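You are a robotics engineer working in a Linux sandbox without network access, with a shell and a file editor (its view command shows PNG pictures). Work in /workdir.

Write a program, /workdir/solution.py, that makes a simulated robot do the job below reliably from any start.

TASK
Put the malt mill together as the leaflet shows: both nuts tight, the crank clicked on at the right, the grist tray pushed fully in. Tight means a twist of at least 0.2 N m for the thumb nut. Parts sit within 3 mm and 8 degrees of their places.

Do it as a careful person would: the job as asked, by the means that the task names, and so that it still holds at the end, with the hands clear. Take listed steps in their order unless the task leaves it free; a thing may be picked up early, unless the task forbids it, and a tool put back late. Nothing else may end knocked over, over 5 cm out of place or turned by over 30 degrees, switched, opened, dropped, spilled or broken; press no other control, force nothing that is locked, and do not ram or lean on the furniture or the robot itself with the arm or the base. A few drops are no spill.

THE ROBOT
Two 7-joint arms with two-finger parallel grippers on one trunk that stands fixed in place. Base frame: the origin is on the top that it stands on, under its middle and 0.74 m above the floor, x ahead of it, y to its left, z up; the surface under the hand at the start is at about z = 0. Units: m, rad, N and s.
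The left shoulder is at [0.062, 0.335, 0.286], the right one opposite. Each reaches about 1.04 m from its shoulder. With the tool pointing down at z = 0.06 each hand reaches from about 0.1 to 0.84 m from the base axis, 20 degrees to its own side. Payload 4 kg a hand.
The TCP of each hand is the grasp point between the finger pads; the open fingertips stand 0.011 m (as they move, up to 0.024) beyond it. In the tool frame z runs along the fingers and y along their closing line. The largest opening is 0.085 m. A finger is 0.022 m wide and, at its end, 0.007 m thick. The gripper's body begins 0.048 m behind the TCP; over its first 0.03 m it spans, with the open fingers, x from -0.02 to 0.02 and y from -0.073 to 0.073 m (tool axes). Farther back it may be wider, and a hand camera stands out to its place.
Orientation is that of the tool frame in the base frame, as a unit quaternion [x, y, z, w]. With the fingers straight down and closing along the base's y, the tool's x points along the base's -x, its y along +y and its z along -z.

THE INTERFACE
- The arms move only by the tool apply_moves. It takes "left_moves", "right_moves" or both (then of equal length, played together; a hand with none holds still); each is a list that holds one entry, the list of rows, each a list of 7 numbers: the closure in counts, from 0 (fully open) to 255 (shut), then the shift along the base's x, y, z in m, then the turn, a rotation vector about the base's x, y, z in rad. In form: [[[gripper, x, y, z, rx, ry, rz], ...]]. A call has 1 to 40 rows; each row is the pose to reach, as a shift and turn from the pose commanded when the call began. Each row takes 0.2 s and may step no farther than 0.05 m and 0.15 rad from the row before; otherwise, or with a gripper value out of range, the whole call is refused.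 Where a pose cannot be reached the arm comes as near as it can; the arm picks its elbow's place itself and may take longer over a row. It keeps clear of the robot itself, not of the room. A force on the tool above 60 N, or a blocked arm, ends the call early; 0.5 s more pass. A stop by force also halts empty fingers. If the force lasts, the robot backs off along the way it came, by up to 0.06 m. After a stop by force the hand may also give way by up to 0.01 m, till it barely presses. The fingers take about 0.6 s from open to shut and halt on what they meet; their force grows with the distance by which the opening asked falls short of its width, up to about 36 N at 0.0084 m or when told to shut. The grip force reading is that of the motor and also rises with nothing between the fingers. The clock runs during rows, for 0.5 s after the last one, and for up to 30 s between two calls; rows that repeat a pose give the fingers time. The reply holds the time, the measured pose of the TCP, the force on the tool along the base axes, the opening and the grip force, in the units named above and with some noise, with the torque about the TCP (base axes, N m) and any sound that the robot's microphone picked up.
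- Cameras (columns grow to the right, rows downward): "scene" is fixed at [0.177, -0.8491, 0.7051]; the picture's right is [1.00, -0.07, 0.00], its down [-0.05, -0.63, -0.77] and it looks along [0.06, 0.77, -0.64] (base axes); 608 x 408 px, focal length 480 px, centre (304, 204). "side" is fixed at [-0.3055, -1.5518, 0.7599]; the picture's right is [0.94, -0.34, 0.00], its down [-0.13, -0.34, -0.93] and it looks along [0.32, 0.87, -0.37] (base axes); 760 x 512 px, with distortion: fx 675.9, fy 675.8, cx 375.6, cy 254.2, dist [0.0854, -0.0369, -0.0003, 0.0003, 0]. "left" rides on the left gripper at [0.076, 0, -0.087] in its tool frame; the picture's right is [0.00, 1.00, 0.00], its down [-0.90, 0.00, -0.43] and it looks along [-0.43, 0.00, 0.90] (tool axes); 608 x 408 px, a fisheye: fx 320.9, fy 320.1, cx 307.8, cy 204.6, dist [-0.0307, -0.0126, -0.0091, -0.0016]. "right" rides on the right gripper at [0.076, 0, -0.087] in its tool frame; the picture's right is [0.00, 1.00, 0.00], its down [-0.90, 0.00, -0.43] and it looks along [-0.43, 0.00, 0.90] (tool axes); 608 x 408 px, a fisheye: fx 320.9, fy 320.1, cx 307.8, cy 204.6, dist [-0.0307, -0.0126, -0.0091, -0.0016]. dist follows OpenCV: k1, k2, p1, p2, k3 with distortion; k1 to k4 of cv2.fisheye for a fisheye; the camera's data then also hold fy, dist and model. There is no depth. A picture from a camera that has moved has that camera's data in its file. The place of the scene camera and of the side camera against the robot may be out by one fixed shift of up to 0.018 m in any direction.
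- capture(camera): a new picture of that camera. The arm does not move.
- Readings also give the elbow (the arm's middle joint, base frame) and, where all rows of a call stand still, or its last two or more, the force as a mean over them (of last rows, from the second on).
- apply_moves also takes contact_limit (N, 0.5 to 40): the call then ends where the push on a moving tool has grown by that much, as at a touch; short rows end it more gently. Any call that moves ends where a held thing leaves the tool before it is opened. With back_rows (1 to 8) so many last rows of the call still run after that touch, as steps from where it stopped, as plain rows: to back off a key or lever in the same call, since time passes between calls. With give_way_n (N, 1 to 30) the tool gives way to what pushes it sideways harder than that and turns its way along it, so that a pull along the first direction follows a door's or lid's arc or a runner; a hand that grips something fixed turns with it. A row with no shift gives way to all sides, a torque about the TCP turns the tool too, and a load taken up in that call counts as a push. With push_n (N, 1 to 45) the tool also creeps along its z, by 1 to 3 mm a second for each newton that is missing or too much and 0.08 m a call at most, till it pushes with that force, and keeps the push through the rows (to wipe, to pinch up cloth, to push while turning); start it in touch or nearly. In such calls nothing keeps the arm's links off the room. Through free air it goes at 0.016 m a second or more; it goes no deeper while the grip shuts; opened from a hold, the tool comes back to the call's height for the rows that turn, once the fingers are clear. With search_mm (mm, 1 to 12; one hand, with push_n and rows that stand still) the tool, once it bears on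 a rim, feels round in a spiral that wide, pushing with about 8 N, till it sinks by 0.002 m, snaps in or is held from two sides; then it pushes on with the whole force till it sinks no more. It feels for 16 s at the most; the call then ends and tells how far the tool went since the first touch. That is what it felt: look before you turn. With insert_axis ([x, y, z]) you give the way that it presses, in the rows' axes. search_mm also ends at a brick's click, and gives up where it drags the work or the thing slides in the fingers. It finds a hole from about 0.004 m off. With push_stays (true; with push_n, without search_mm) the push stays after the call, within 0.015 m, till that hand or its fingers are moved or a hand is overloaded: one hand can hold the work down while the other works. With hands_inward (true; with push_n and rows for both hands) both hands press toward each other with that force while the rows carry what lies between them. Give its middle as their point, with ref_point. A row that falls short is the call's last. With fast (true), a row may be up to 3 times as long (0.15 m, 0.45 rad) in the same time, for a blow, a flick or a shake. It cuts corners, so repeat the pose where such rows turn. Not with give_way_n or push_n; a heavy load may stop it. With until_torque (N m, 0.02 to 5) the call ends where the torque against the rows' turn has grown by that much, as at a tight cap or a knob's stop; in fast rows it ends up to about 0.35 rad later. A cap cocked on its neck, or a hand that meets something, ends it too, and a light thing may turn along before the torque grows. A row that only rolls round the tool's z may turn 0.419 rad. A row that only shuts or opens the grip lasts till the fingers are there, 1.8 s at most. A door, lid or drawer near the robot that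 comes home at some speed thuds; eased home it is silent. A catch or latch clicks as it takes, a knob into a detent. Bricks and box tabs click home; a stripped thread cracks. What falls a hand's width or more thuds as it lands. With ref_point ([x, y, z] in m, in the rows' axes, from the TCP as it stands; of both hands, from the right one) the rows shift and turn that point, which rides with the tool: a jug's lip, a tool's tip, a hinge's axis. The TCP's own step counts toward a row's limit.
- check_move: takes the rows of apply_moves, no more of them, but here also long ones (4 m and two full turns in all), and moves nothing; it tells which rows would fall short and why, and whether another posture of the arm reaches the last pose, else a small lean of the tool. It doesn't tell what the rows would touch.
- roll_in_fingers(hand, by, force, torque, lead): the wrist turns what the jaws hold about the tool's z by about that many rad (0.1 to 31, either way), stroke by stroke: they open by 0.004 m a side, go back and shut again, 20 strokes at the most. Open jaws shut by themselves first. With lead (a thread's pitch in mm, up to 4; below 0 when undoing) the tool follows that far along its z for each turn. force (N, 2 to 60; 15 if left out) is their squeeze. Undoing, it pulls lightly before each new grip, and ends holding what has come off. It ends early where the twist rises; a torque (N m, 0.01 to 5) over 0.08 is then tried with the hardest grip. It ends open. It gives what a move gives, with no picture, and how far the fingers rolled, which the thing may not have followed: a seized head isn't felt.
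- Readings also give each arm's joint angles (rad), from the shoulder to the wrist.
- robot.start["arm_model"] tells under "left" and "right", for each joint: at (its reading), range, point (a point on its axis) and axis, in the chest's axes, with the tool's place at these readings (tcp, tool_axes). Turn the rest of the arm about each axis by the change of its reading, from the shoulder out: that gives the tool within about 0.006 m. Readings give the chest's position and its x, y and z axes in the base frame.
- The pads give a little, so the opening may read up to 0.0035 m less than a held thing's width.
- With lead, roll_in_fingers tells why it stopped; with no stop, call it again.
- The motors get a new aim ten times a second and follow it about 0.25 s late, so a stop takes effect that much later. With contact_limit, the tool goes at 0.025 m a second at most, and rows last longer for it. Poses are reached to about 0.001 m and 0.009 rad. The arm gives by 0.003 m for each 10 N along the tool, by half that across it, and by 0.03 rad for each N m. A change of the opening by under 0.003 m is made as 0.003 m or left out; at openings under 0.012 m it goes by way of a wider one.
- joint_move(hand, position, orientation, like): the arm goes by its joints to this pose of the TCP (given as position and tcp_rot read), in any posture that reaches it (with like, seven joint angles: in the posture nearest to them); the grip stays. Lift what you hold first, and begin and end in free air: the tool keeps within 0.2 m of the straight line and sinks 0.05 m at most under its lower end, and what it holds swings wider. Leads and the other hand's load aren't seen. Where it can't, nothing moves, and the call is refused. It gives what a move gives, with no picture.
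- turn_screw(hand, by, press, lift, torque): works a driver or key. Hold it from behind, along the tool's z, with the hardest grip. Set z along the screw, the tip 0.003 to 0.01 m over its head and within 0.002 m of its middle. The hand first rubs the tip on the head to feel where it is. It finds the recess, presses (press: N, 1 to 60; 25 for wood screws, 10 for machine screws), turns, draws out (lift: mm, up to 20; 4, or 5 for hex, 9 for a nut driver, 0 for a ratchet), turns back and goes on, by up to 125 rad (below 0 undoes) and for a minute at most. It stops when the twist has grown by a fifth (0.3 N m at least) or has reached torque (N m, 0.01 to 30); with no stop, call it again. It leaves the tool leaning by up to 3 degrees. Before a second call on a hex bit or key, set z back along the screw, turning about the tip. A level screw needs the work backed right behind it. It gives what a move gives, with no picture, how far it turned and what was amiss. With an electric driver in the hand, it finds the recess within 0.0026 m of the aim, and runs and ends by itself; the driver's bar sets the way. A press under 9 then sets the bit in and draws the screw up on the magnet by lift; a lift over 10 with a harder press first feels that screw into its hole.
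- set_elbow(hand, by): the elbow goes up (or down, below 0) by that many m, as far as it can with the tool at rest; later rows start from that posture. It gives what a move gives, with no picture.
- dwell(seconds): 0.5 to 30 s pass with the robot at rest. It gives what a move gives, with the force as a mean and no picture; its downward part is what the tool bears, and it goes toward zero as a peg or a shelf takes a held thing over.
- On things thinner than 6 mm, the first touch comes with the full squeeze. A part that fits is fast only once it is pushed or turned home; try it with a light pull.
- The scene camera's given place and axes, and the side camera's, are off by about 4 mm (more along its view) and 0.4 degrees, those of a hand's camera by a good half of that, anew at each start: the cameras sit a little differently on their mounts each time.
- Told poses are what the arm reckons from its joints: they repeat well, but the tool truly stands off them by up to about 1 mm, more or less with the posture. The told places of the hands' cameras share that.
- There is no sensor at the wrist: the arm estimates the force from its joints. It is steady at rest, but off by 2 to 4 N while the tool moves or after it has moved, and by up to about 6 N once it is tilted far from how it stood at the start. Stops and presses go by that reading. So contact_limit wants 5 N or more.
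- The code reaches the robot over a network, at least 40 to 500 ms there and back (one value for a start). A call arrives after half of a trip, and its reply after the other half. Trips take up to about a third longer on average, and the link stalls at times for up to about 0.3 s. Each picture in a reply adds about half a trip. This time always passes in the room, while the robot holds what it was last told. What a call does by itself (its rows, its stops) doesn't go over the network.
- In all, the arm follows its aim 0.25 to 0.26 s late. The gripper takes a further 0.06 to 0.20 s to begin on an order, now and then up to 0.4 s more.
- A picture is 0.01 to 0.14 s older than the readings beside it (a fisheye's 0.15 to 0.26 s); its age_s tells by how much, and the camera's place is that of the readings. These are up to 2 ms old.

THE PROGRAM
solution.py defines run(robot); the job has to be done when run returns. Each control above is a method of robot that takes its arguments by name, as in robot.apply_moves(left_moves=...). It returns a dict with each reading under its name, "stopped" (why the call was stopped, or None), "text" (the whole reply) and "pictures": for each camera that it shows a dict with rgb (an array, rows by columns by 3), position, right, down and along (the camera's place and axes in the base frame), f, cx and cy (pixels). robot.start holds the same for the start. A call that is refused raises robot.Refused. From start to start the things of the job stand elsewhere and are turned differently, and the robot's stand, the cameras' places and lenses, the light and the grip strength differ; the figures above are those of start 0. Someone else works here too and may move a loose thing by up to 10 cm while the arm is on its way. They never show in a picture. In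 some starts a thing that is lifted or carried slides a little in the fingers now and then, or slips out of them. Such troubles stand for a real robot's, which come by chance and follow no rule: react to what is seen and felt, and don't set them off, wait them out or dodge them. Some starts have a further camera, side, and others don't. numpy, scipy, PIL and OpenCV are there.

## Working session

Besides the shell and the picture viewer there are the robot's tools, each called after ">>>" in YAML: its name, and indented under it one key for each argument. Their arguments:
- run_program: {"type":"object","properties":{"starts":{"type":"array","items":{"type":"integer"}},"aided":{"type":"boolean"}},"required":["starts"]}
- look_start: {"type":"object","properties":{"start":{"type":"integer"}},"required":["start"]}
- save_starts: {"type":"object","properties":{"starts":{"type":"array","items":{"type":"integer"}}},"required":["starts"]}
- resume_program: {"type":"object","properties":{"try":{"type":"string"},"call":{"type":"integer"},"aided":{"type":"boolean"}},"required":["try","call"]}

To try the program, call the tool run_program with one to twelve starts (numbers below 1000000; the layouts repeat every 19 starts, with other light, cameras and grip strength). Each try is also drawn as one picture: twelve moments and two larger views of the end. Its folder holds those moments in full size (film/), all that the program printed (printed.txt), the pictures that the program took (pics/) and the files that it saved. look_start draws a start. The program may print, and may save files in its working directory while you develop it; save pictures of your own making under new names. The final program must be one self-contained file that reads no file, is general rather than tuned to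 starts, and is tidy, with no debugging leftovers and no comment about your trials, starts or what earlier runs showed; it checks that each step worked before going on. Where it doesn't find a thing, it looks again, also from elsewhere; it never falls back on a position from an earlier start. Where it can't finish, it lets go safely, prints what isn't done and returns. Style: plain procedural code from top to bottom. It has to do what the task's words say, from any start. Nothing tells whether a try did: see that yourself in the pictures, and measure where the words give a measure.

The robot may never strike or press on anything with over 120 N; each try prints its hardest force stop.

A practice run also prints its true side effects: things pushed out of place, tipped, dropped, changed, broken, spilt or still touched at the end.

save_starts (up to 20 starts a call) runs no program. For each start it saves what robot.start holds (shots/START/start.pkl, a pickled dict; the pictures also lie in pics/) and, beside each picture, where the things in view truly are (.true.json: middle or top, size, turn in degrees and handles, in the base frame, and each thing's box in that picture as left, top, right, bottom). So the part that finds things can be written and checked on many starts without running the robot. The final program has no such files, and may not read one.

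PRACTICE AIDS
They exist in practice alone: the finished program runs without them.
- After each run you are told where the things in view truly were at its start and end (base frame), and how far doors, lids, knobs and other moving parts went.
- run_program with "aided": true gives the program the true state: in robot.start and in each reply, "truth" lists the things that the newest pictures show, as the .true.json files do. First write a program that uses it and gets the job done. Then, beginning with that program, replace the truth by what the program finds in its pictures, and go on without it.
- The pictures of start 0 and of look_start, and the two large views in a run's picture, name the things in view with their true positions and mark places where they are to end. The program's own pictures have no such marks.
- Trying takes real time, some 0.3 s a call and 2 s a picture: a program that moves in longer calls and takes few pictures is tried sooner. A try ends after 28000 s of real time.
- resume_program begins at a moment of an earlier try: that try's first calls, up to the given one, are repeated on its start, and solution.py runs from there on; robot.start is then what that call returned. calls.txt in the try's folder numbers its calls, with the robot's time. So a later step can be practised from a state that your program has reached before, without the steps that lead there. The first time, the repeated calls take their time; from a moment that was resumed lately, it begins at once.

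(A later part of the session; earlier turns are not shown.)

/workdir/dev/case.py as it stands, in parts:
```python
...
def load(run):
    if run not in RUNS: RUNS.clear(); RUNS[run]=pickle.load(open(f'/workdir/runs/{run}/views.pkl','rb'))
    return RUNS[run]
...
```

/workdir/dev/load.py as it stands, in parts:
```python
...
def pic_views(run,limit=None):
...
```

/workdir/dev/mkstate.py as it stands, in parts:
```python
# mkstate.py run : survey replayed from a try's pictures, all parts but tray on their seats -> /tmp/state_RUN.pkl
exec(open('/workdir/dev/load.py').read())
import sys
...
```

>>> run_program:
  starts: [199,200,201,202,203,204,205,206,207,208,209,236]

```text
start 199: the program ran to its end; ended at 1107 s after 507 calls; force stops 0; side effects: none; picture: runs/042_start199/film.png
truly, at the start (base frame, m): fluted roller middle [0.446, -0.291, 0.023], turned 180.0 degrees; crush plate middle [0.265, -0.16, 0.032], turned -90.0 degrees; bearing cap middle [0.235, -0.083, 0.006], turned 97.0 degrees; bearing cap middle [0.27, 0.027, 0.006], turned 140.0 degrees; hopper middle [0.535, 0.266, 0.042], turned 122.0 degrees; finger guard middle [0.302, 0.311, 0.014], turned -65.0 degrees; grist tray middle [0.179, -0.356, 0.02], turned 148.0 degrees; thumb nut middle [0.271, 0.14, 0.007], turned 53.0 degrees; thumb nut middle [0.364, 0.093, 0.007], turned 84.0 degrees; crank middle [0.339, -0.22, 0.011], turned -12.0 degrees; drilled pipe middle [0.392, -0.494, 0.017], turned -90.0 degrees; leaflet middle [0.608, -0.089, 0.133], turned -86.0 degrees; drilled pipe middle [0.392, -0.544, 0.017], turned -90.0 degrees; drilled pipe middle [0.392, -0.594, 0.017], turned -90.0 degrees; stop end middle [0.27, -0.495, 0.019], turned -90.0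 degrees; stop end middle [0.27, -0.545, 0.019], turned -90.0 degrees
truly, at the end (base frame, m): fluted roller middle [0.397, -0.04, 0.092], turned 180.0 degrees; crush plate middle [0.418, -0.031, 0.096], turned -90.0 degrees; bearing cap middle [0.397, 0.009, 0.104], turned 90.0 degrees; bearing cap middle [0.397, -0.07, 0.104], turned -90.0 degrees; hopper middle [0.418, -0.03, 0.152], turned -90.0 degrees; finger guard middle [0.418, -0.03, 0.188], turned -89.0 degrees; grist tray middle [0.385, -0.031, 0.024], turned -90.0 degrees; thumb nut middle [0.376, -0.07, 0.117], turned -135.0 degrees; thumb nut middle [0.376, 0.01, 0.117], turned 35.0 degrees; crank middle [0.397, -0.117, 0.062], turned 179.0 degrees; stop end middle [0.27, -0.595, 0.019], turned -90.0 degrees; stop end middle [0.27, -0.545, 0.019], turned -90.0 degrees; stop end middle [0.27, -0.495, 0.019], turned -90.0 degrees; drilled pipe middle [0.392, -0.594, 0.017], turned -90.0 degrees; drilled pipe middle [0.392, -0.544, 0.017], turned -90.0 degrees; drilled pipe middle [0.392, -0.494, 0.017], turned -90.0 degrees
cap 1: it slipped out of the fingers
tray: it slipped out of the fingers
The mill is put together.

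start 200: the program ran to its end; ended at 847 s after 391 calls; force stops 0; side effects: none; picture: runs/042_start200/film.png
truly, at the start (base frame, m): fluted roller middle [0.396, -0.341, 0.023], turned 180.0 degrees; crush plate middle [0.215, -0.21, 0.032], turned -90.0 degrees; bearing cap middle [0.234, 0.322, 0.006], turned -8.0 degrees; bearing cap middle [0.284, -0.031, 0.006], turned 163.0 degrees; hopper middle [0.362, 0.167, 0.042], turned -106.0 degrees; finger guard middle [0.187, 0.09, 0.014], turned -93.0 degrees; grist tray middle [0.525, -0.379, 0.02], turned 172.0 degrees; thumb nut middle [0.403, 0.023, 0.007], turned 149.0 degrees; thumb nut middle [0.207, -0.079, 0.007], turned -155.0 degrees; crank middle [0.286, -0.314, 0.011], turned -39.0 degrees; drilled pipe middle [0.342, -0.544, 0.017], turned -90.0 degrees; leaflet middle [0.563, -0.045, 0.133], turned -95.0 degrees; drilled pipe middle [0.342, -0.594, 0.017], turned -90.0 degrees; drilled pipe middle [0.342, -0.644, 0.017], turned -90.0 degrees; stop end middle [0.22, -0.545, 0.019], turned -90.0 degrees
truly, at the end (base frame, m): fluted roller middle [0.347, -0.09, 0.092], turned 180.0 degrees; crush plate middle [0.368, -0.08, 0.096], turned -90.0 degrees; bearing cap middle [0.347, -0.04, 0.104], turned 90.0 degrees; bearing cap middle [0.346, -0.12, 0.104], turned 90.0 degrees; hopper middle [0.369, -0.081, 0.152], turned -90.0 degrees; finger guard middle [0.369, -0.08, 0.188], turned 90.0 degrees; grist tray middle [0.335, -0.08, 0.024], turned -90.0 degrees; thumb nut middle [0.326, -0.04, 0.117], turned -62.0 degrees; thumb nut middle [0.326, -0.12, 0.117], turned 108.0 degrees; crank middle [0.348, -0.167, 0.062], turned 0.0 degrees; stop end middle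 [0.22, -0.595, 0.019], turned -90.0 degrees; stop end middle [0.22, -0.645, 0.019], turned -90.0 degrees; stop end middle [0.22, -0.545, 0.019], turned -90.0 degrees; drilled pipe middle [0.342, -0.594, 0.017], turned -90.0 degrees; drilled pipe middle [0.342, -0.644, 0.017], turned -90.0 degrees; drilled pipe middle [0.342, -0.544, 0.017], turned -90.0 degrees
The mill is put together.

start 201: the program ran to its end; ended at 1573 s after 673 calls; force stops 0; side effects: none; picture: runs/042_start201/film.png
truly, at the start (base frame, m): fluted roller middle [0.446, -0.291, 0.023], turned 180.0 degrees; crush plate middle [0.265, -0.16, 0.032], turned -90.0 degrees; bearing cap middle [0.266, -0.073, 0.006], turned 22.0 degrees; bearing cap middle [0.269, 0.329, 0.006], turned 95.0 degrees; hopper middle [0.544, 0.323, 0.042], turned -121.0 degrees; finger guard middle [0.298, 0.159, 0.014], turned -79.0 degrees; grist tray middle [0.328, -0.327, 0.02], turned 90.0 degrees; thumb nut middle [0.145, 0.135, 0.007], turned -45.0 degrees; thumb nut middle [0.144, -0.012, 0.007], turned 174.0 degrees; crank middle [0.355, -0.144, 0.011], turned 20.0 degrees; leaflet middle [0.613, -0.055, 0.133], turned -91.0 degrees; drilled pipe middle [0.392, -0.494, 0.017], turned -90.0 degrees; drilled pipe middle [0.392, -0.544, 0.017], turned -90.0 degrees; stop end middle [0.27, -0.495, 0.019], turned -90.0 degrees
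truly, at the end (base frame, m): fluted roller middle [0.397, -0.04, 0.092], turned 180.0 degrees; crush plate middle [0.418, -0.03, 0.096], turned 90.0 degrees; bearing cap middle [0.397, 0.01, 0.104], turned 90.0 degrees; bearing cap middle [0.397, -0.071, 0.104], turned -90.0 degrees; hopper middle [0.418, -0.03, 0.152], turned 90.0 degrees; finger guard middle [0.418, -0.029, 0.188], turned -89.0 degrees; grist tray middle [0.385, -0.029, 0.024], turned -90.0 degrees; thumb nut middle [0.376, 0.01, 0.117], turned -86.0 degrees; thumb nut middle [0.376, -0.07, 0.117], turned -93.0 degrees; crank middle [0.396, -0.117, 0.062], turned 180.0 degrees; stop end middle [0.27, -0.595, 0.019], turned -90.0 degrees; stop end middle [0.27, -0.545, 0.019], turned -90.0 degrees; stop end middle [0.27, -0.495, 0.019], turned -90.0 degrees; drilled pipe middle [0.392, -0.594, 0.017], turned -90.0 degrees; drilled pipe middle [0.392, -0.544, 0.017], turned -90.0 degrees; drilled pipe middle [0.392, -0.494, 0.017], turned -90.0 degrees
plate: it slipped out of the fingers
plate: the fingers met something on their way down
nut 1: the fingers did not close on it as they should
tray: it slipped out of the fingers
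tray: it does not go in
The mill is put together.

start 202: the program ran to its end; ended at 820 s after 388 calls; force stops 0; side effects: none; picture: runs/042_start202/film.png
truly, at the start (base frame, m): fluted roller middle [0.396, -0.241, 0.023], turned 180.0 degrees; crush plate middle [0.215, -0.11, 0.032], turned -90.0 degrees; bearing cap middle [0.084, 0.175, 0.006], turned -137.0 degrees; bearing cap middle [0.241, 0.038, 0.006], turned -96.0 degrees; hopper middle [0.443, 0.32, 0.042], turned 137.0 degrees; finger guard middle [0.284, 0.382, 0.014], turned -176.0 degrees; grist tray middle [0.301, -0.335, 0.02], turned 85.0 degrees; thumb nut middle [0.263, 0.225, 0.007], turned 105.0 degrees; thumb nut middle [0.394, 0.167, 0.007], turned -13.0 degrees; crank middle [0.224, -0.226, 0.011], turned -16.0 degrees; leaflet middle [0.557, -0.045, 0.133], turned -89.0 degrees; drilled pipe middle [0.342, -0.444, 0.017], turned -90.0 degrees
truly, at the end (base frame, m): fluted roller middle [0.347, 0.01, 0.092], turned 180.0 degrees; crush plate middle [0.368, 0.019, 0.096], turned -90.0 degrees; bearing cap middle [0.347, -0.02, 0.104], turned -90.0 degrees; bearing cap middle [0.347, 0.06, 0.104], turned -90.0 degrees; hopper middle [0.368, 0.02, 0.152], turned 90.0 degrees; finger guard middle [0.368, 0.02, 0.188], turned 89.0 degrees; grist tray middle [0.335, 0.019, 0.024], turned -90.0 degrees; thumb nut middle [0.326, 0.06, 0.117], turned 63.0 degrees; thumb nut middle [0.326, -0.02, 0.117], turned -56.0 degrees; crank middle [0.346, -0.067, 0.062], turned 180.0 degrees; stop end middle [0.22, -0.545, 0.019], turned -90.0 degrees; drilled pipe middle [0.342, -0.544, 0.017], turned -90.0 degrees; stop end middle [0.22, -0.495, 0.019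], turned -90.0 degrees; drilled pipe middle [0.342, -0.494, 0.017], turned -90.0 degrees; stop end middle [0.22, -0.445, 0.019], turned -90.0 degrees; four-way tee middle [0.381, -0.72, 0.022], turned -90.0 degrees
The mill is put together.

start 203: the program ran to its end; ended at 944 s after 447 calls; force stops 0; side effects: none; picture: runs/042_start203/film.png
truly, at the start (base frame, m): fluted roller middle [0.446, -0.291, 0.023], turned 180.0 degrees; crush plate middle [0.265, -0.16, 0.032], turned -90.0 degrees; bearing cap middle [0.293, 0.076, 0.006], turned 155.0 degrees; bearing cap middle [0.143, -0.015, 0.006], turned -150.0 degrees; hopper middle [0.433, 0.32, 0.042], turned 111.0 degrees; finger guard middle [0.165, 0.217, 0.014], turned 165.0 degrees; grist tray middle [0.321, -0.404, 0.02], turned -175.0 degrees; thumb nut middle [0.325, 0.166, 0.007], turned -10.0 degrees; thumb nut middle [0.43, 0.098, 0.007], turned 105.0 degrees; crank middle [0.233, -0.274, 0.011], turned 31.0 degrees; drilled pipe middle [0.392, -0.494, 0.017], turned -90.0 degrees; leaflet middle [0.622, 0.036, 0.133], turned -88.0 degrees; drilled pipe middle [0.392, -0.544, 0.017], turned -90.0 degrees; stop end middle [0.27, -0.495, 0.019], turned -90.0 degrees; drilled pipe middle [0.392, -0.594, 0.017], turned -90.0 degrees; stop end middle [0.27, -0.545, 0.019], turned -90.0 degrees
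truly, at the end (base frame, m): fluted roller middle [0.397, -0.04, 0.092], turned 0.0 degrees; crush plate middle [0.418, -0.03, 0.096], turned -90.0 degrees; bearing cap middle [0.397, 0.01, 0.104], turned -90.0 degrees; bearing cap middle [0.397, -0.07, 0.104], turned 90.0 degrees; hopper middle [0.418, -0.03, 0.152], turned -90.0 degrees; finger guard middle [0.419, -0.03, 0.188], turned 90.0 degrees; grist tray middle [0.385, -0.031, 0.024], turned -90.0 degrees; thumb nut middle [0.376, -0.07, 0.117], turned 94.0 degrees; thumb nut middle [0.376, 0.01, 0.117], turned 58.0 degrees; crank middle [0.396, -0.117, 0.062], turned 180.0 degrees; stop end middle [0.27, -0.595, 0.019], turned -90.0 degrees; stop end middle [0.27, -0.545, 0.019], turned -90.0 degrees; stop end middle [0.27, -0.495, 0.019], turned -90.0 degrees; drilled pipe middle [0.392, -0.594, 0.017], turned -90.0 degrees; drilled pipe middle [0.392, -0.544, 0.017], turned -90.0 degrees; drilled pipe middle [0.392, -0.494, 0.017], turned -90.0 degrees
roller: it slipped out of the fingers
The mill is put together.

start 204: the program ran to its end; ended at 799 s after 362 calls; force stops 0; side effects: none; picture: runs/042_start204/film.png
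truly, at the start (base frame, m): fluted roller middle [0.446, -0.191, 0.023], turned 180.0 degrees; crush plate middle [0.265, -0.06, 0.032], turned -90.0 degrees; bearing cap middle [0.275, 0.093, 0.006], turned 23.0 degrees; bearing cap middle [0.443, -0.067, 0.006], turned -149.0 degrees; hopper middle [0.544, 0.43, 0.042], turned 8.0 degrees; finger guard middle [0.118, 0.158, 0.014], turned -162.0 degrees; grist tray middle [0.247, -0.301, 0.02], turned 147.0 degrees; thumb nut middle [0.321, 0.282, 0.007], turned 83.0 degrees; thumb nut middle [0.347, 0.209, 0.007], turned -58.0 degrees; crank middle [0.324, -0.162, 0.011], turned 17.0 degrees; leaflet middle [0.626, 0.052, 0.133], turned -92.0 degrees
truly, at the end (base frame, m): fluted roller middle [0.397, 0.06, 0.092], turned 180.0 degrees; crush plate middle [0.418, 0.07, 0.096], turned 90.0 degrees; bearing cap middle [0.397, 0.03, 0.104], turned 90.0 degrees; bearing cap middle [0.398, 0.11, 0.104], turned 90.0 degrees; hopper middle [0.418, 0.07, 0.152], turned 90.0 degrees; finger guard middle [0.418, 0.07, 0.188], turned 90.0 degrees; grist tray middle [0.386, 0.07, 0.024], turned -90.0 degrees; thumb nut middle [0.376, 0.03, 0.117], turned 41.0 degrees; thumb nut middle [0.376, 0.11, 0.117], turned -102.0 degrees; crank middle [0.398, -0.017, 0.062], turned 0.0 degrees; stop end middle [0.27, -0.495, 0.019], turned -90.0 degrees; stop end middle [0.27, -0.445, 0.019], turned -90.0 degrees; drilled pipe middle [0.392, -0.494, 0.017], turned -90.0 degrees; four-way tee middle [0.431, -0.67, 0.022], turned -90.0 degrees; stop end middle [0.27, -0.395, 0.019], turned -90.0 degrees; drilled pipe middle [0.392, -0.444, 0.017], turned -90.0 degrees
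The mill is put together.

start 205: the program ran to its end; ended at 953 s after 394 calls; force stops 0; side effects: none; picture: runs/042_start205/film.png
truly, at the start (base frame, m): fluted roller middle [0.446, -0.191, 0.023], turned 180.0 degrees; crush plate middle [0.265, -0.06, 0.032], turned -90.0 degrees; bearing cap middle [0.288, 0.092, 0.006], turned 1.0 degrees; bearing cap middle [0.346, 0.184, 0.006], turned 110.0 degrees; hopper middle [0.489, 0.426, 0.042], turned 31.0 degrees; finger guard middle [0.313, 0.342, 0.014], turned 20.0 degrees; grist tray middle [0.267, -0.223, 0.02], turned -132.0 degrees; thumb nut middle [0.173, 0.253, 0.007], turned 86.0 degrees; thumb nut middle [0.123, 0.141, 0.007], turned 27.0 degrees; crank middle [0.36, -0.111, 0.011], turned 4.0 degrees; leaflet middle [0.587, 0.105, 0.133], turned -94.0 degrees
truly, at the end (base frame, m): fluted roller middle [0.397, 0.06, 0.092], turned 180.0 degrees; crush plate middle [0.418, 0.07, 0.096], turned 90.0 degrees; bearing cap middle [0.398, 0.11, 0.104], turned -90.0 degrees; bearing cap middle [0.397, 0.029, 0.104], turned -90.0 degrees; hopper middle [0.418, 0.07, 0.152], turned -90.0 degrees; finger guard middle [0.418, 0.07, 0.188], turned -90.0 degrees; grist tray middle [0.385, 0.071, 0.024], turned -90.0 degrees; thumb nut middle [0.376, 0.11, 0.117], turned 42.0 degrees; thumb nut middle [0.376, 0.03, 0.117], turned -15.0 degrees; crank middle [0.396, -0.017, 0.062], turned 180.0 degrees; stop end middle [0.27, -0.495, 0.019], turned -90.0 degrees; stop end middle [0.27, -0.445, 0.019], turned -90.0 degrees; drilled pipe middle [0.392, -0.494, 0.017], turned -90.0 degrees; four-way tee middle [0.431, -0.67, 0.022], turned -90.0 degrees; stop end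 middle [0.27, -0.395, 0.019], turned -90.0 degrees; drilled pipe middle [0.392, -0.444, 0.017], turned -90.0 degrees
The mill is put together.

start 206: the program ran to its end; ended at 1063 s after 506 calls; force stops 0; side effects: none; picture: runs/042_start206/film.png
truly, at the start (base frame, m): fluted roller middle [0.446, -0.291, 0.023], turned 180.0 degrees; crush plate middle [0.265, -0.16, 0.032], turned -90.0 degrees; bearing cap middle [0.484, 0.178, 0.006], turned 84.0 degrees; bearing cap middle [0.231, -0.085, 0.006], turned 4.0 degrees; hopper middle [0.339, 0.288, 0.042], turned -4.0 degrees; finger guard middle [0.203, 0.104, 0.014], turned -7.0 degrees; grist tray middle [0.203, -0.382, 0.02], turned -85.0 degrees; thumb nut middle [0.277, 0.022, 0.007], turned -57.0 degrees; thumb nut middle [0.302, -0.037, 0.007], turned 0.0 degrees; crank middle [0.297, -0.273, 0.011], turned 5.0 degrees; leaflet middle [0.591, -0.118, 0.133], turned -87.0 degrees
truly, at the end (base frame, m): fluted roller middle [0.397, -0.04, 0.092], turned 180.0 degrees; crush plate middle [0.418, -0.03, 0.096], turned -90.0 degrees; bearing cap middle [0.397, -0.07, 0.104], turned 90.0 degrees; bearing cap middle [0.397, 0.01, 0.104], turned 90.0 degrees; hopper middle [0.417, -0.03, 0.152], turned 90.0 degrees; finger guard middle [0.417, -0.029, 0.188], turned 90.0 degrees; grist tray middle [0.385, -0.029, 0.024], turned -91.0 degrees; thumb nut middle [0.376, 0.01, 0.117], turned 117.0 degrees; thumb nut middle [0.376, -0.07, 0.117], turned 103.0 degrees; crank middle [0.396, -0.117, 0.062], turned 179.0 degrees; stop end middle [0.27, -0.595, 0.019], turned -90.0 degrees; stop end middle [0.27, -0.545, 0.019], turned -90.0 degrees; stop end middle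 [0.27, -0.495, 0.019], turned -90.0 degrees; drilled pipe middle [0.392, -0.594, 0.017], turned -90.0 degrees; drilled pipe middle [0.392, -0.544, 0.017], turned -90.0 degrees; drilled pipe middle [0.392, -0.494, 0.017], turned -90.0 degrees
roller: it slipped out of the fingers
hopper: it slipped out of the fingers
tray: it slipped out of the fingers
The mill is put together.

start 207: the program ran to its end; ended at 889 s after 405 calls; force stops 0; side effects: none; picture: runs/042_start207/film.png
truly, at the start (base frame, m): fluted roller middle [0.446, -0.291, 0.023], turned 180.0 degrees; crush plate middle [0.265, -0.16, 0.032], turned -90.0 degrees; bearing cap middle [0.258, 0.04, 0.006], turned -18.0 degrees; bearing cap middle [0.412, -0.168, 0.006], turned -8.0 degrees; hopper middle [0.515, 0.263, 0.042], turned 129.0 degrees; finger guard middle [0.178, 0.164, 0.014], turned 160.0 degrees; grist tray middle [0.273, -0.396, 0.02], turned 127.0 degrees; thumb nut middle [0.224, -0.025, 0.007], turned -38.0 degrees; thumb nut middle [0.357, 0.074, 0.007], turned 9.0 degrees; crank middle [0.182, -0.23, 0.011], turned 34.0 degrees; drilled pipe middle [0.392, -0.494, 0.017], turned -90.0 degrees; leaflet middle [0.612, -0.043, 0.133], turned -90.0 degrees; drilled pipe middle [0.392, -0.544, 0.017], turned -90.0 degrees; stop end middle [0.27, -0.495, 0.019], turned -90.0 degrees; drilled pipe middle [0.392, -0.594, 0.017], turned -90.0 degrees; stop end middle [0.27, -0.545, 0.019], turned -90.0 degrees
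truly, at the end (base frame, m): fluted roller middle [0.397, -0.04, 0.092], turned 180.0 degrees; crush plate middle [0.418, -0.03, 0.096], turned -90.0 degrees; bearing cap middle [0.397, 0.009, 0.104], turned 90.0 degrees; bearing cap middle [0.397, -0.07, 0.104], turned 90.0 degrees; hopper middle [0.419, -0.03, 0.152], turned -90.0 degrees; finger guard middle [0.418, -0.029, 0.188], turned -90.0 degrees; grist tray middle [0.385, -0.031, 0.024], turned -90.0 degrees; thumb nut middle [0.376, -0.07, 0.117], turned -83.0 degrees; thumb nut middle [0.376, 0.01, 0.117], turned -34.0 degrees; crank middle [0.397, -0.117, 0.062], turned 3.0 degrees; stop end middle [0.27, -0.595, 0.019], turned -90.0 degrees; stop end middle [0.27, -0.545, 0.019], turned -90.0 degrees; stop end middle [0.27, -0.495, 0.019], turned -90.0 degrees; drilled pipe middle [0.392, -0.594, 0.017], turned -90.0 degrees; drilled pipe middle [0.392, -0.544, 0.017], turned -90.0 degrees; drilled pipe middle [0.392, -0.494, 0.017], turned -90.0 degrees
The mill is put together.

start 208: the program ran to its end; ended at 837 s after 370 calls; force stops 0; side effects: none; picture: runs/042_start208/film.png
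truly, at the start (base frame, m): fluted roller middle [0.396, -0.341, 0.023], turned 180.0 degrees; crush plate middle [0.215, -0.21, 0.032], turned -90.0 degrees; bearing cap middle [0.17, -0.116, 0.006], turned -74.0 degrees; bearing cap middle [0.353, -0.21, 0.006], turned -14.0 degrees; hopper middle [0.474, 0.253, 0.042], turned 120.0 degrees; finger guard middle [0.296, 0.112, 0.014], turned 102.0 degrees; grist tray middle [0.339, -0.451, 0.02], turned -88.0 degrees; thumb nut middle [0.229, -0.035, 0.007], turned -178.0 degrees; thumb nut middle [0.201, 0.061, 0.007], turned -169.0 degrees; crank middle [0.25, -0.32, 0.011], turned 9.0 degrees; leaflet middle [0.571, -0.103, 0.133], turned -91.0 degrees; drilled pipe middle [0.342, -0.544, 0.017], turned -90.0 degrees; drilled pipe middle [0.342, -0.594, 0.017], turned -90.0 degrees; stop end middle [0.22, -0.545, 0.019], turned -90.0 degrees; drilled pipe middle [0.342, -0.644, 0.017], turned -90.0 degrees; stop end middle [0.22, -0.595, 0.019], turned -90.0 degrees
truly, at the end (base frame, m): fluted roller middle [0.347, -0.091, 0.092], turned 180.0 degrees; crush plate middle [0.368, -0.08, 0.096], turned -90.0 degrees; bearing cap middle [0.347, -0.041, 0.104], turned -90.0 degrees; bearing cap middle [0.347, -0.12, 0.104], turned -90.0 degrees; hopper middle [0.368, -0.08, 0.152], turned -90.0 degrees; finger guard middle [0.368, -0.079, 0.188], turned 90.0 degrees; grist tray middle [0.335, -0.08, 0.024], turned -90.0 degrees; thumb nut middle [0.326, -0.12, 0.117], turned 139.0 degrees; thumb nut middle [0.326, -0.04, 0.117], turned 147.0 degrees; crank middle [0.348, -0.168, 0.062], turned 0.0 degrees; stop end middle [0.22, -0.595, 0.019], turned -90.0 degrees; stop end middle [0.22, -0.645, 0.019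], turned -90.0 degrees; stop end middle [0.22, -0.545, 0.019], turned -90.0 degrees; drilled pipe middle [0.342, -0.594, 0.017], turned -90.0 degrees; drilled pipe middle [0.342, -0.644, 0.017], turned -90.0 degrees; drilled pipe middle [0.342, -0.544, 0.017], turned -90.0 degrees
The mill is put together.

start 209: the program ran to its end; ended at 863 s after 403 calls; force stops 0; side effects: none; picture: runs/042_start209/film.png
truly, at the start (base frame, m): fluted roller middle [0.446, -0.291, 0.023], turned 180.0 degrees; crush plate middle [0.265, -0.16, 0.032], turned -90.0 degrees; bearing cap middle [0.197, -0.031, 0.006], turned -168.0 degrees; bearing cap middle [0.251, 0.018, 0.006], turned 22.0 degrees; hopper middle [0.47, 0.31, 0.042], turned 47.0 degrees; finger guard middle [0.159, 0.21, 0.014], turned -167.0 degrees; grist tray middle [0.298, -0.414, 0.02], turned -94.0 degrees; thumb nut middle [0.271, 0.09, 0.007], turned 48.0 degrees; thumb nut middle [0.381, 0.106, 0.007], turned 142.0 degrees; crank middle [0.431, -0.155, 0.011], turned 18.0 degrees; leaflet middle [0.593, 0.008, 0.133], turned -89.0 degrees; drilled pipe middle [0.392, -0.494, 0.017], turned -90.0 degrees; drilled pipe middle [0.392, -0.544, 0.017], turned -90.0 degrees; stop end middle [0.27, -0.495, 0.019], turned -90.0 degrees; drilled pipe middle [0.392, -0.594, 0.017], turned -90.0 degrees; stop end middle [0.27, -0.545, 0.019], turned -90.0 degrees
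truly, at the end (base frame, m): fluted roller middle [0.397, -0.04, 0.092], turned 180.0 degrees; crush plate middle [0.418, -0.03, 0.096], turned -90.0 degrees; bearing cap middle [0.397, -0.07, 0.104], turned -90.0 degrees; bearing cap middle [0.397, 0.01, 0.104], turned 90.0 degrees; hopper middle [0.418, -0.03, 0.152], turned -90.0 degrees; finger guard middle [0.418, -0.03, 0.188], turned 90.0 degrees; grist tray middle [0.385, -0.03, 0.024], turned -90.0 degrees; thumb nut middle [0.376, -0.07, 0.117], turned 149.0 degrees; thumb nut middle [0.376, 0.01, 0.117], turned 95.0 degrees; crank middle [0.396, -0.117, 0.062], turned 180.0 degrees; stop end middle [0.27, -0.595, 0.019], turned -90.0 degrees; stop end middle [0.27, -0.545, 0.019], turned -90.0 degrees; stop end middle [0.27, -0.495, 0.019], turned -90.0 degrees; drilled pipe middle [0.392, -0.594, 0.017], turned -90.0 degrees; drilled pipe middle [0.392, -0.544, 0.017], turned -90.0 degrees; drilled pipe middle [0.392, -0.494, 0.017], turned -90.0 degrees
The mill is put together.

start 236: the program ran to its end; ended at 871 s after 410 calls; force stops 0; side effects: none; picture: runs/042_start236/film.png
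truly, at the start (base frame, m): fluted roller middle [0.346, -0.241, 0.023], turned 180.0 degrees; crush plate middle [0.165, -0.11, 0.032], turned -90.0 degrees; bearing cap middle [0.131, 0.016, 0.006], turned 71.0 degrees; bearing cap middle [0.263, -0.11, 0.006], turned 95.0 degrees; hopper middle [0.285, 0.32, 0.042], turned -179.0 degrees; finger guard middle [0.315, 0.213, 0.014], turned 175.0 degrees; grist tray middle [0.281, -0.366, 0.02], turned -92.0 degrees; thumb nut middle [0.191, 0.164, 0.007], turned 42.0 degrees; thumb nut middle [0.16, 0.078, 0.007], turned -142.0 degrees; crank middle [0.245, -0.218, 0.011], turned -21.0 degrees; leaflet middle [0.514, 0.001, 0.133], turned -91.0 degrees; drilled pipe middle [0.292, -0.444, 0.017], turned -90.0 degrees
truly, at the end (base frame, m): fluted roller middle [0.297, 0.01, 0.092], turned 180.0 degrees; crush plate middle [0.318, 0.019, 0.096], turned -90.0 degrees; bearing cap middle [0.297, -0.021, 0.104], turned 90.0 degrees; bearing cap middle [0.297, 0.06, 0.104], turned 91.0 degrees; hopper middle [0.317, 0.02, 0.152], turned -90.0 degrees; finger guard middle [0.317, 0.019, 0.188], turned -90.0 degrees; grist tray middle [0.285, 0.021, 0.024], turned -91.0 degrees; thumb nut middle [0.276, -0.02, 0.117], turned -2.0 degrees; thumb nut middle [0.276, 0.06, 0.117], turned 173.0 degrees; crank middle [0.297, -0.067, 0.062], turned 179.0 degrees; drilled pipe middle [0.292, -0.544, 0.017], turned -90.0 degrees; stop end middle [0.17, -0.545, 0.019], turned -90.0 degrees; drilled pipe middle [0.292, -0.494, 0.017], turned -90.0 degrees; stop end middle [0.17, -0.495, 0.019], turned -90.0 degrees; four-way tee middle [0.331, -0.72, 0.022], turned -90.0 degrees; drilled pipe middle [0.292, -0.444, 0.017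], turned -90.0 degrees
The mill is put together.
```

```bash
cd /workdir; ls runs/042_start201; ls runs/042_start201/film; cat runs/042_start201/printed.txt; for k in 199 200 201 202 203 204 205 206 207 208 209 236; do echo -n "$k rolls: "; grep -c roll_in runs/042_start$k/calls.txt; done; cmp solution.py dev/solution_042.py && echo same
```

```text
calls.txt
film
film.png
pics
printed.txt
solution.py
00_0s.png
01_45s.png
02_93s.png
03_157s.png
04_238s.png
05_379s.png
06_527s.png
07_807s.png
08_947s.png
09_1124s.png
10_1390s.png
11_1573s.png
plate: it slipped out of the fingers
plate: the fingers met something on their way down
nut 1: the fingers did not close on it as they should
tray: it slipped out of the fingers
tray: it does not go in
The mill is put together.
199 rolls: 4
200 rolls: 5
201 rolls: 4
202 rolls: 4
203 rolls: 4
204 rolls: 4
205 rolls: 5
206 rolls: 4
207 rolls: 6
208 rolls: 4
209 rolls: 5
236 rolls: 6
same
```

View /workdir/runs/042_start201/film.png

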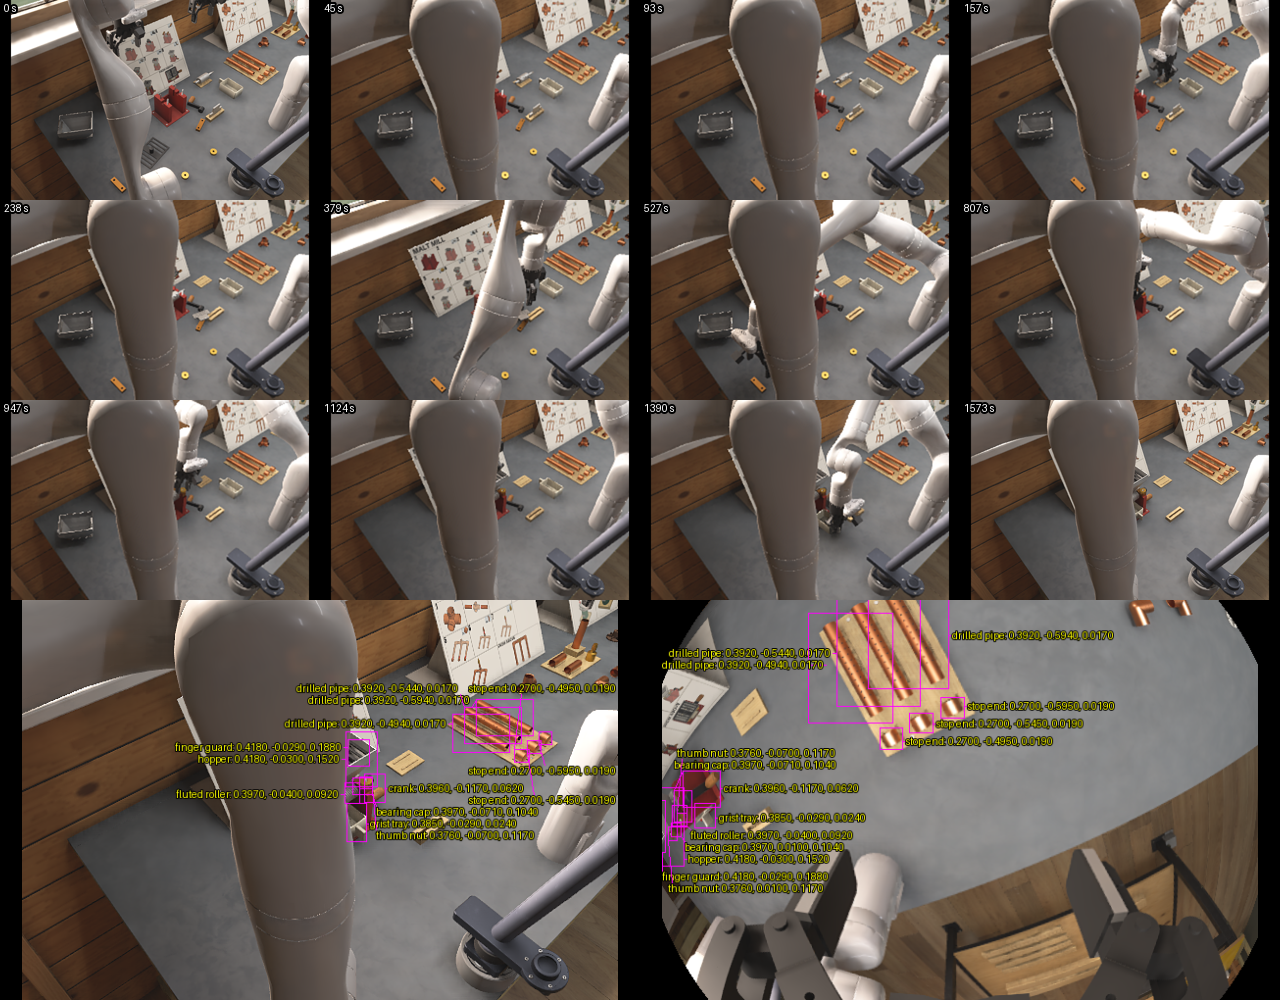

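```bash
cd /workdir; cat > /tmp/t5.py <<'E'
exec(open('/workdir/dev/load.py').read())
tiles=[]
for k in (199,200,201,202,203,204,205,206,207,208,209,236):
    V=pic_views(f'042_start{k}')
    side=[v for v in V if v['hand']=='right' and abs(v['tool'][1,2]-np.sin(0.55))<0.02 and abs(v['tool'][2,3]-0.168)<0.006]
    ims=[cv2.resize(v['rgb'][::-1,::-1,::-1][40:330,130:480],(280,232)) for v in (side[-1],V[-1])]
    im=np.hstack(ims).copy(); cv2.putText(im,str(k),(5,20),0,0.7,(0,255,0),2); tiles.append(im)
cv2.imwrite('/workdir/pics/final042.png',np.vstack([np.hstack(tiles[i:i+3]) for i in range(0,12,3)]))
E
python /tmp/t5.py
```

```text
(no output)
```

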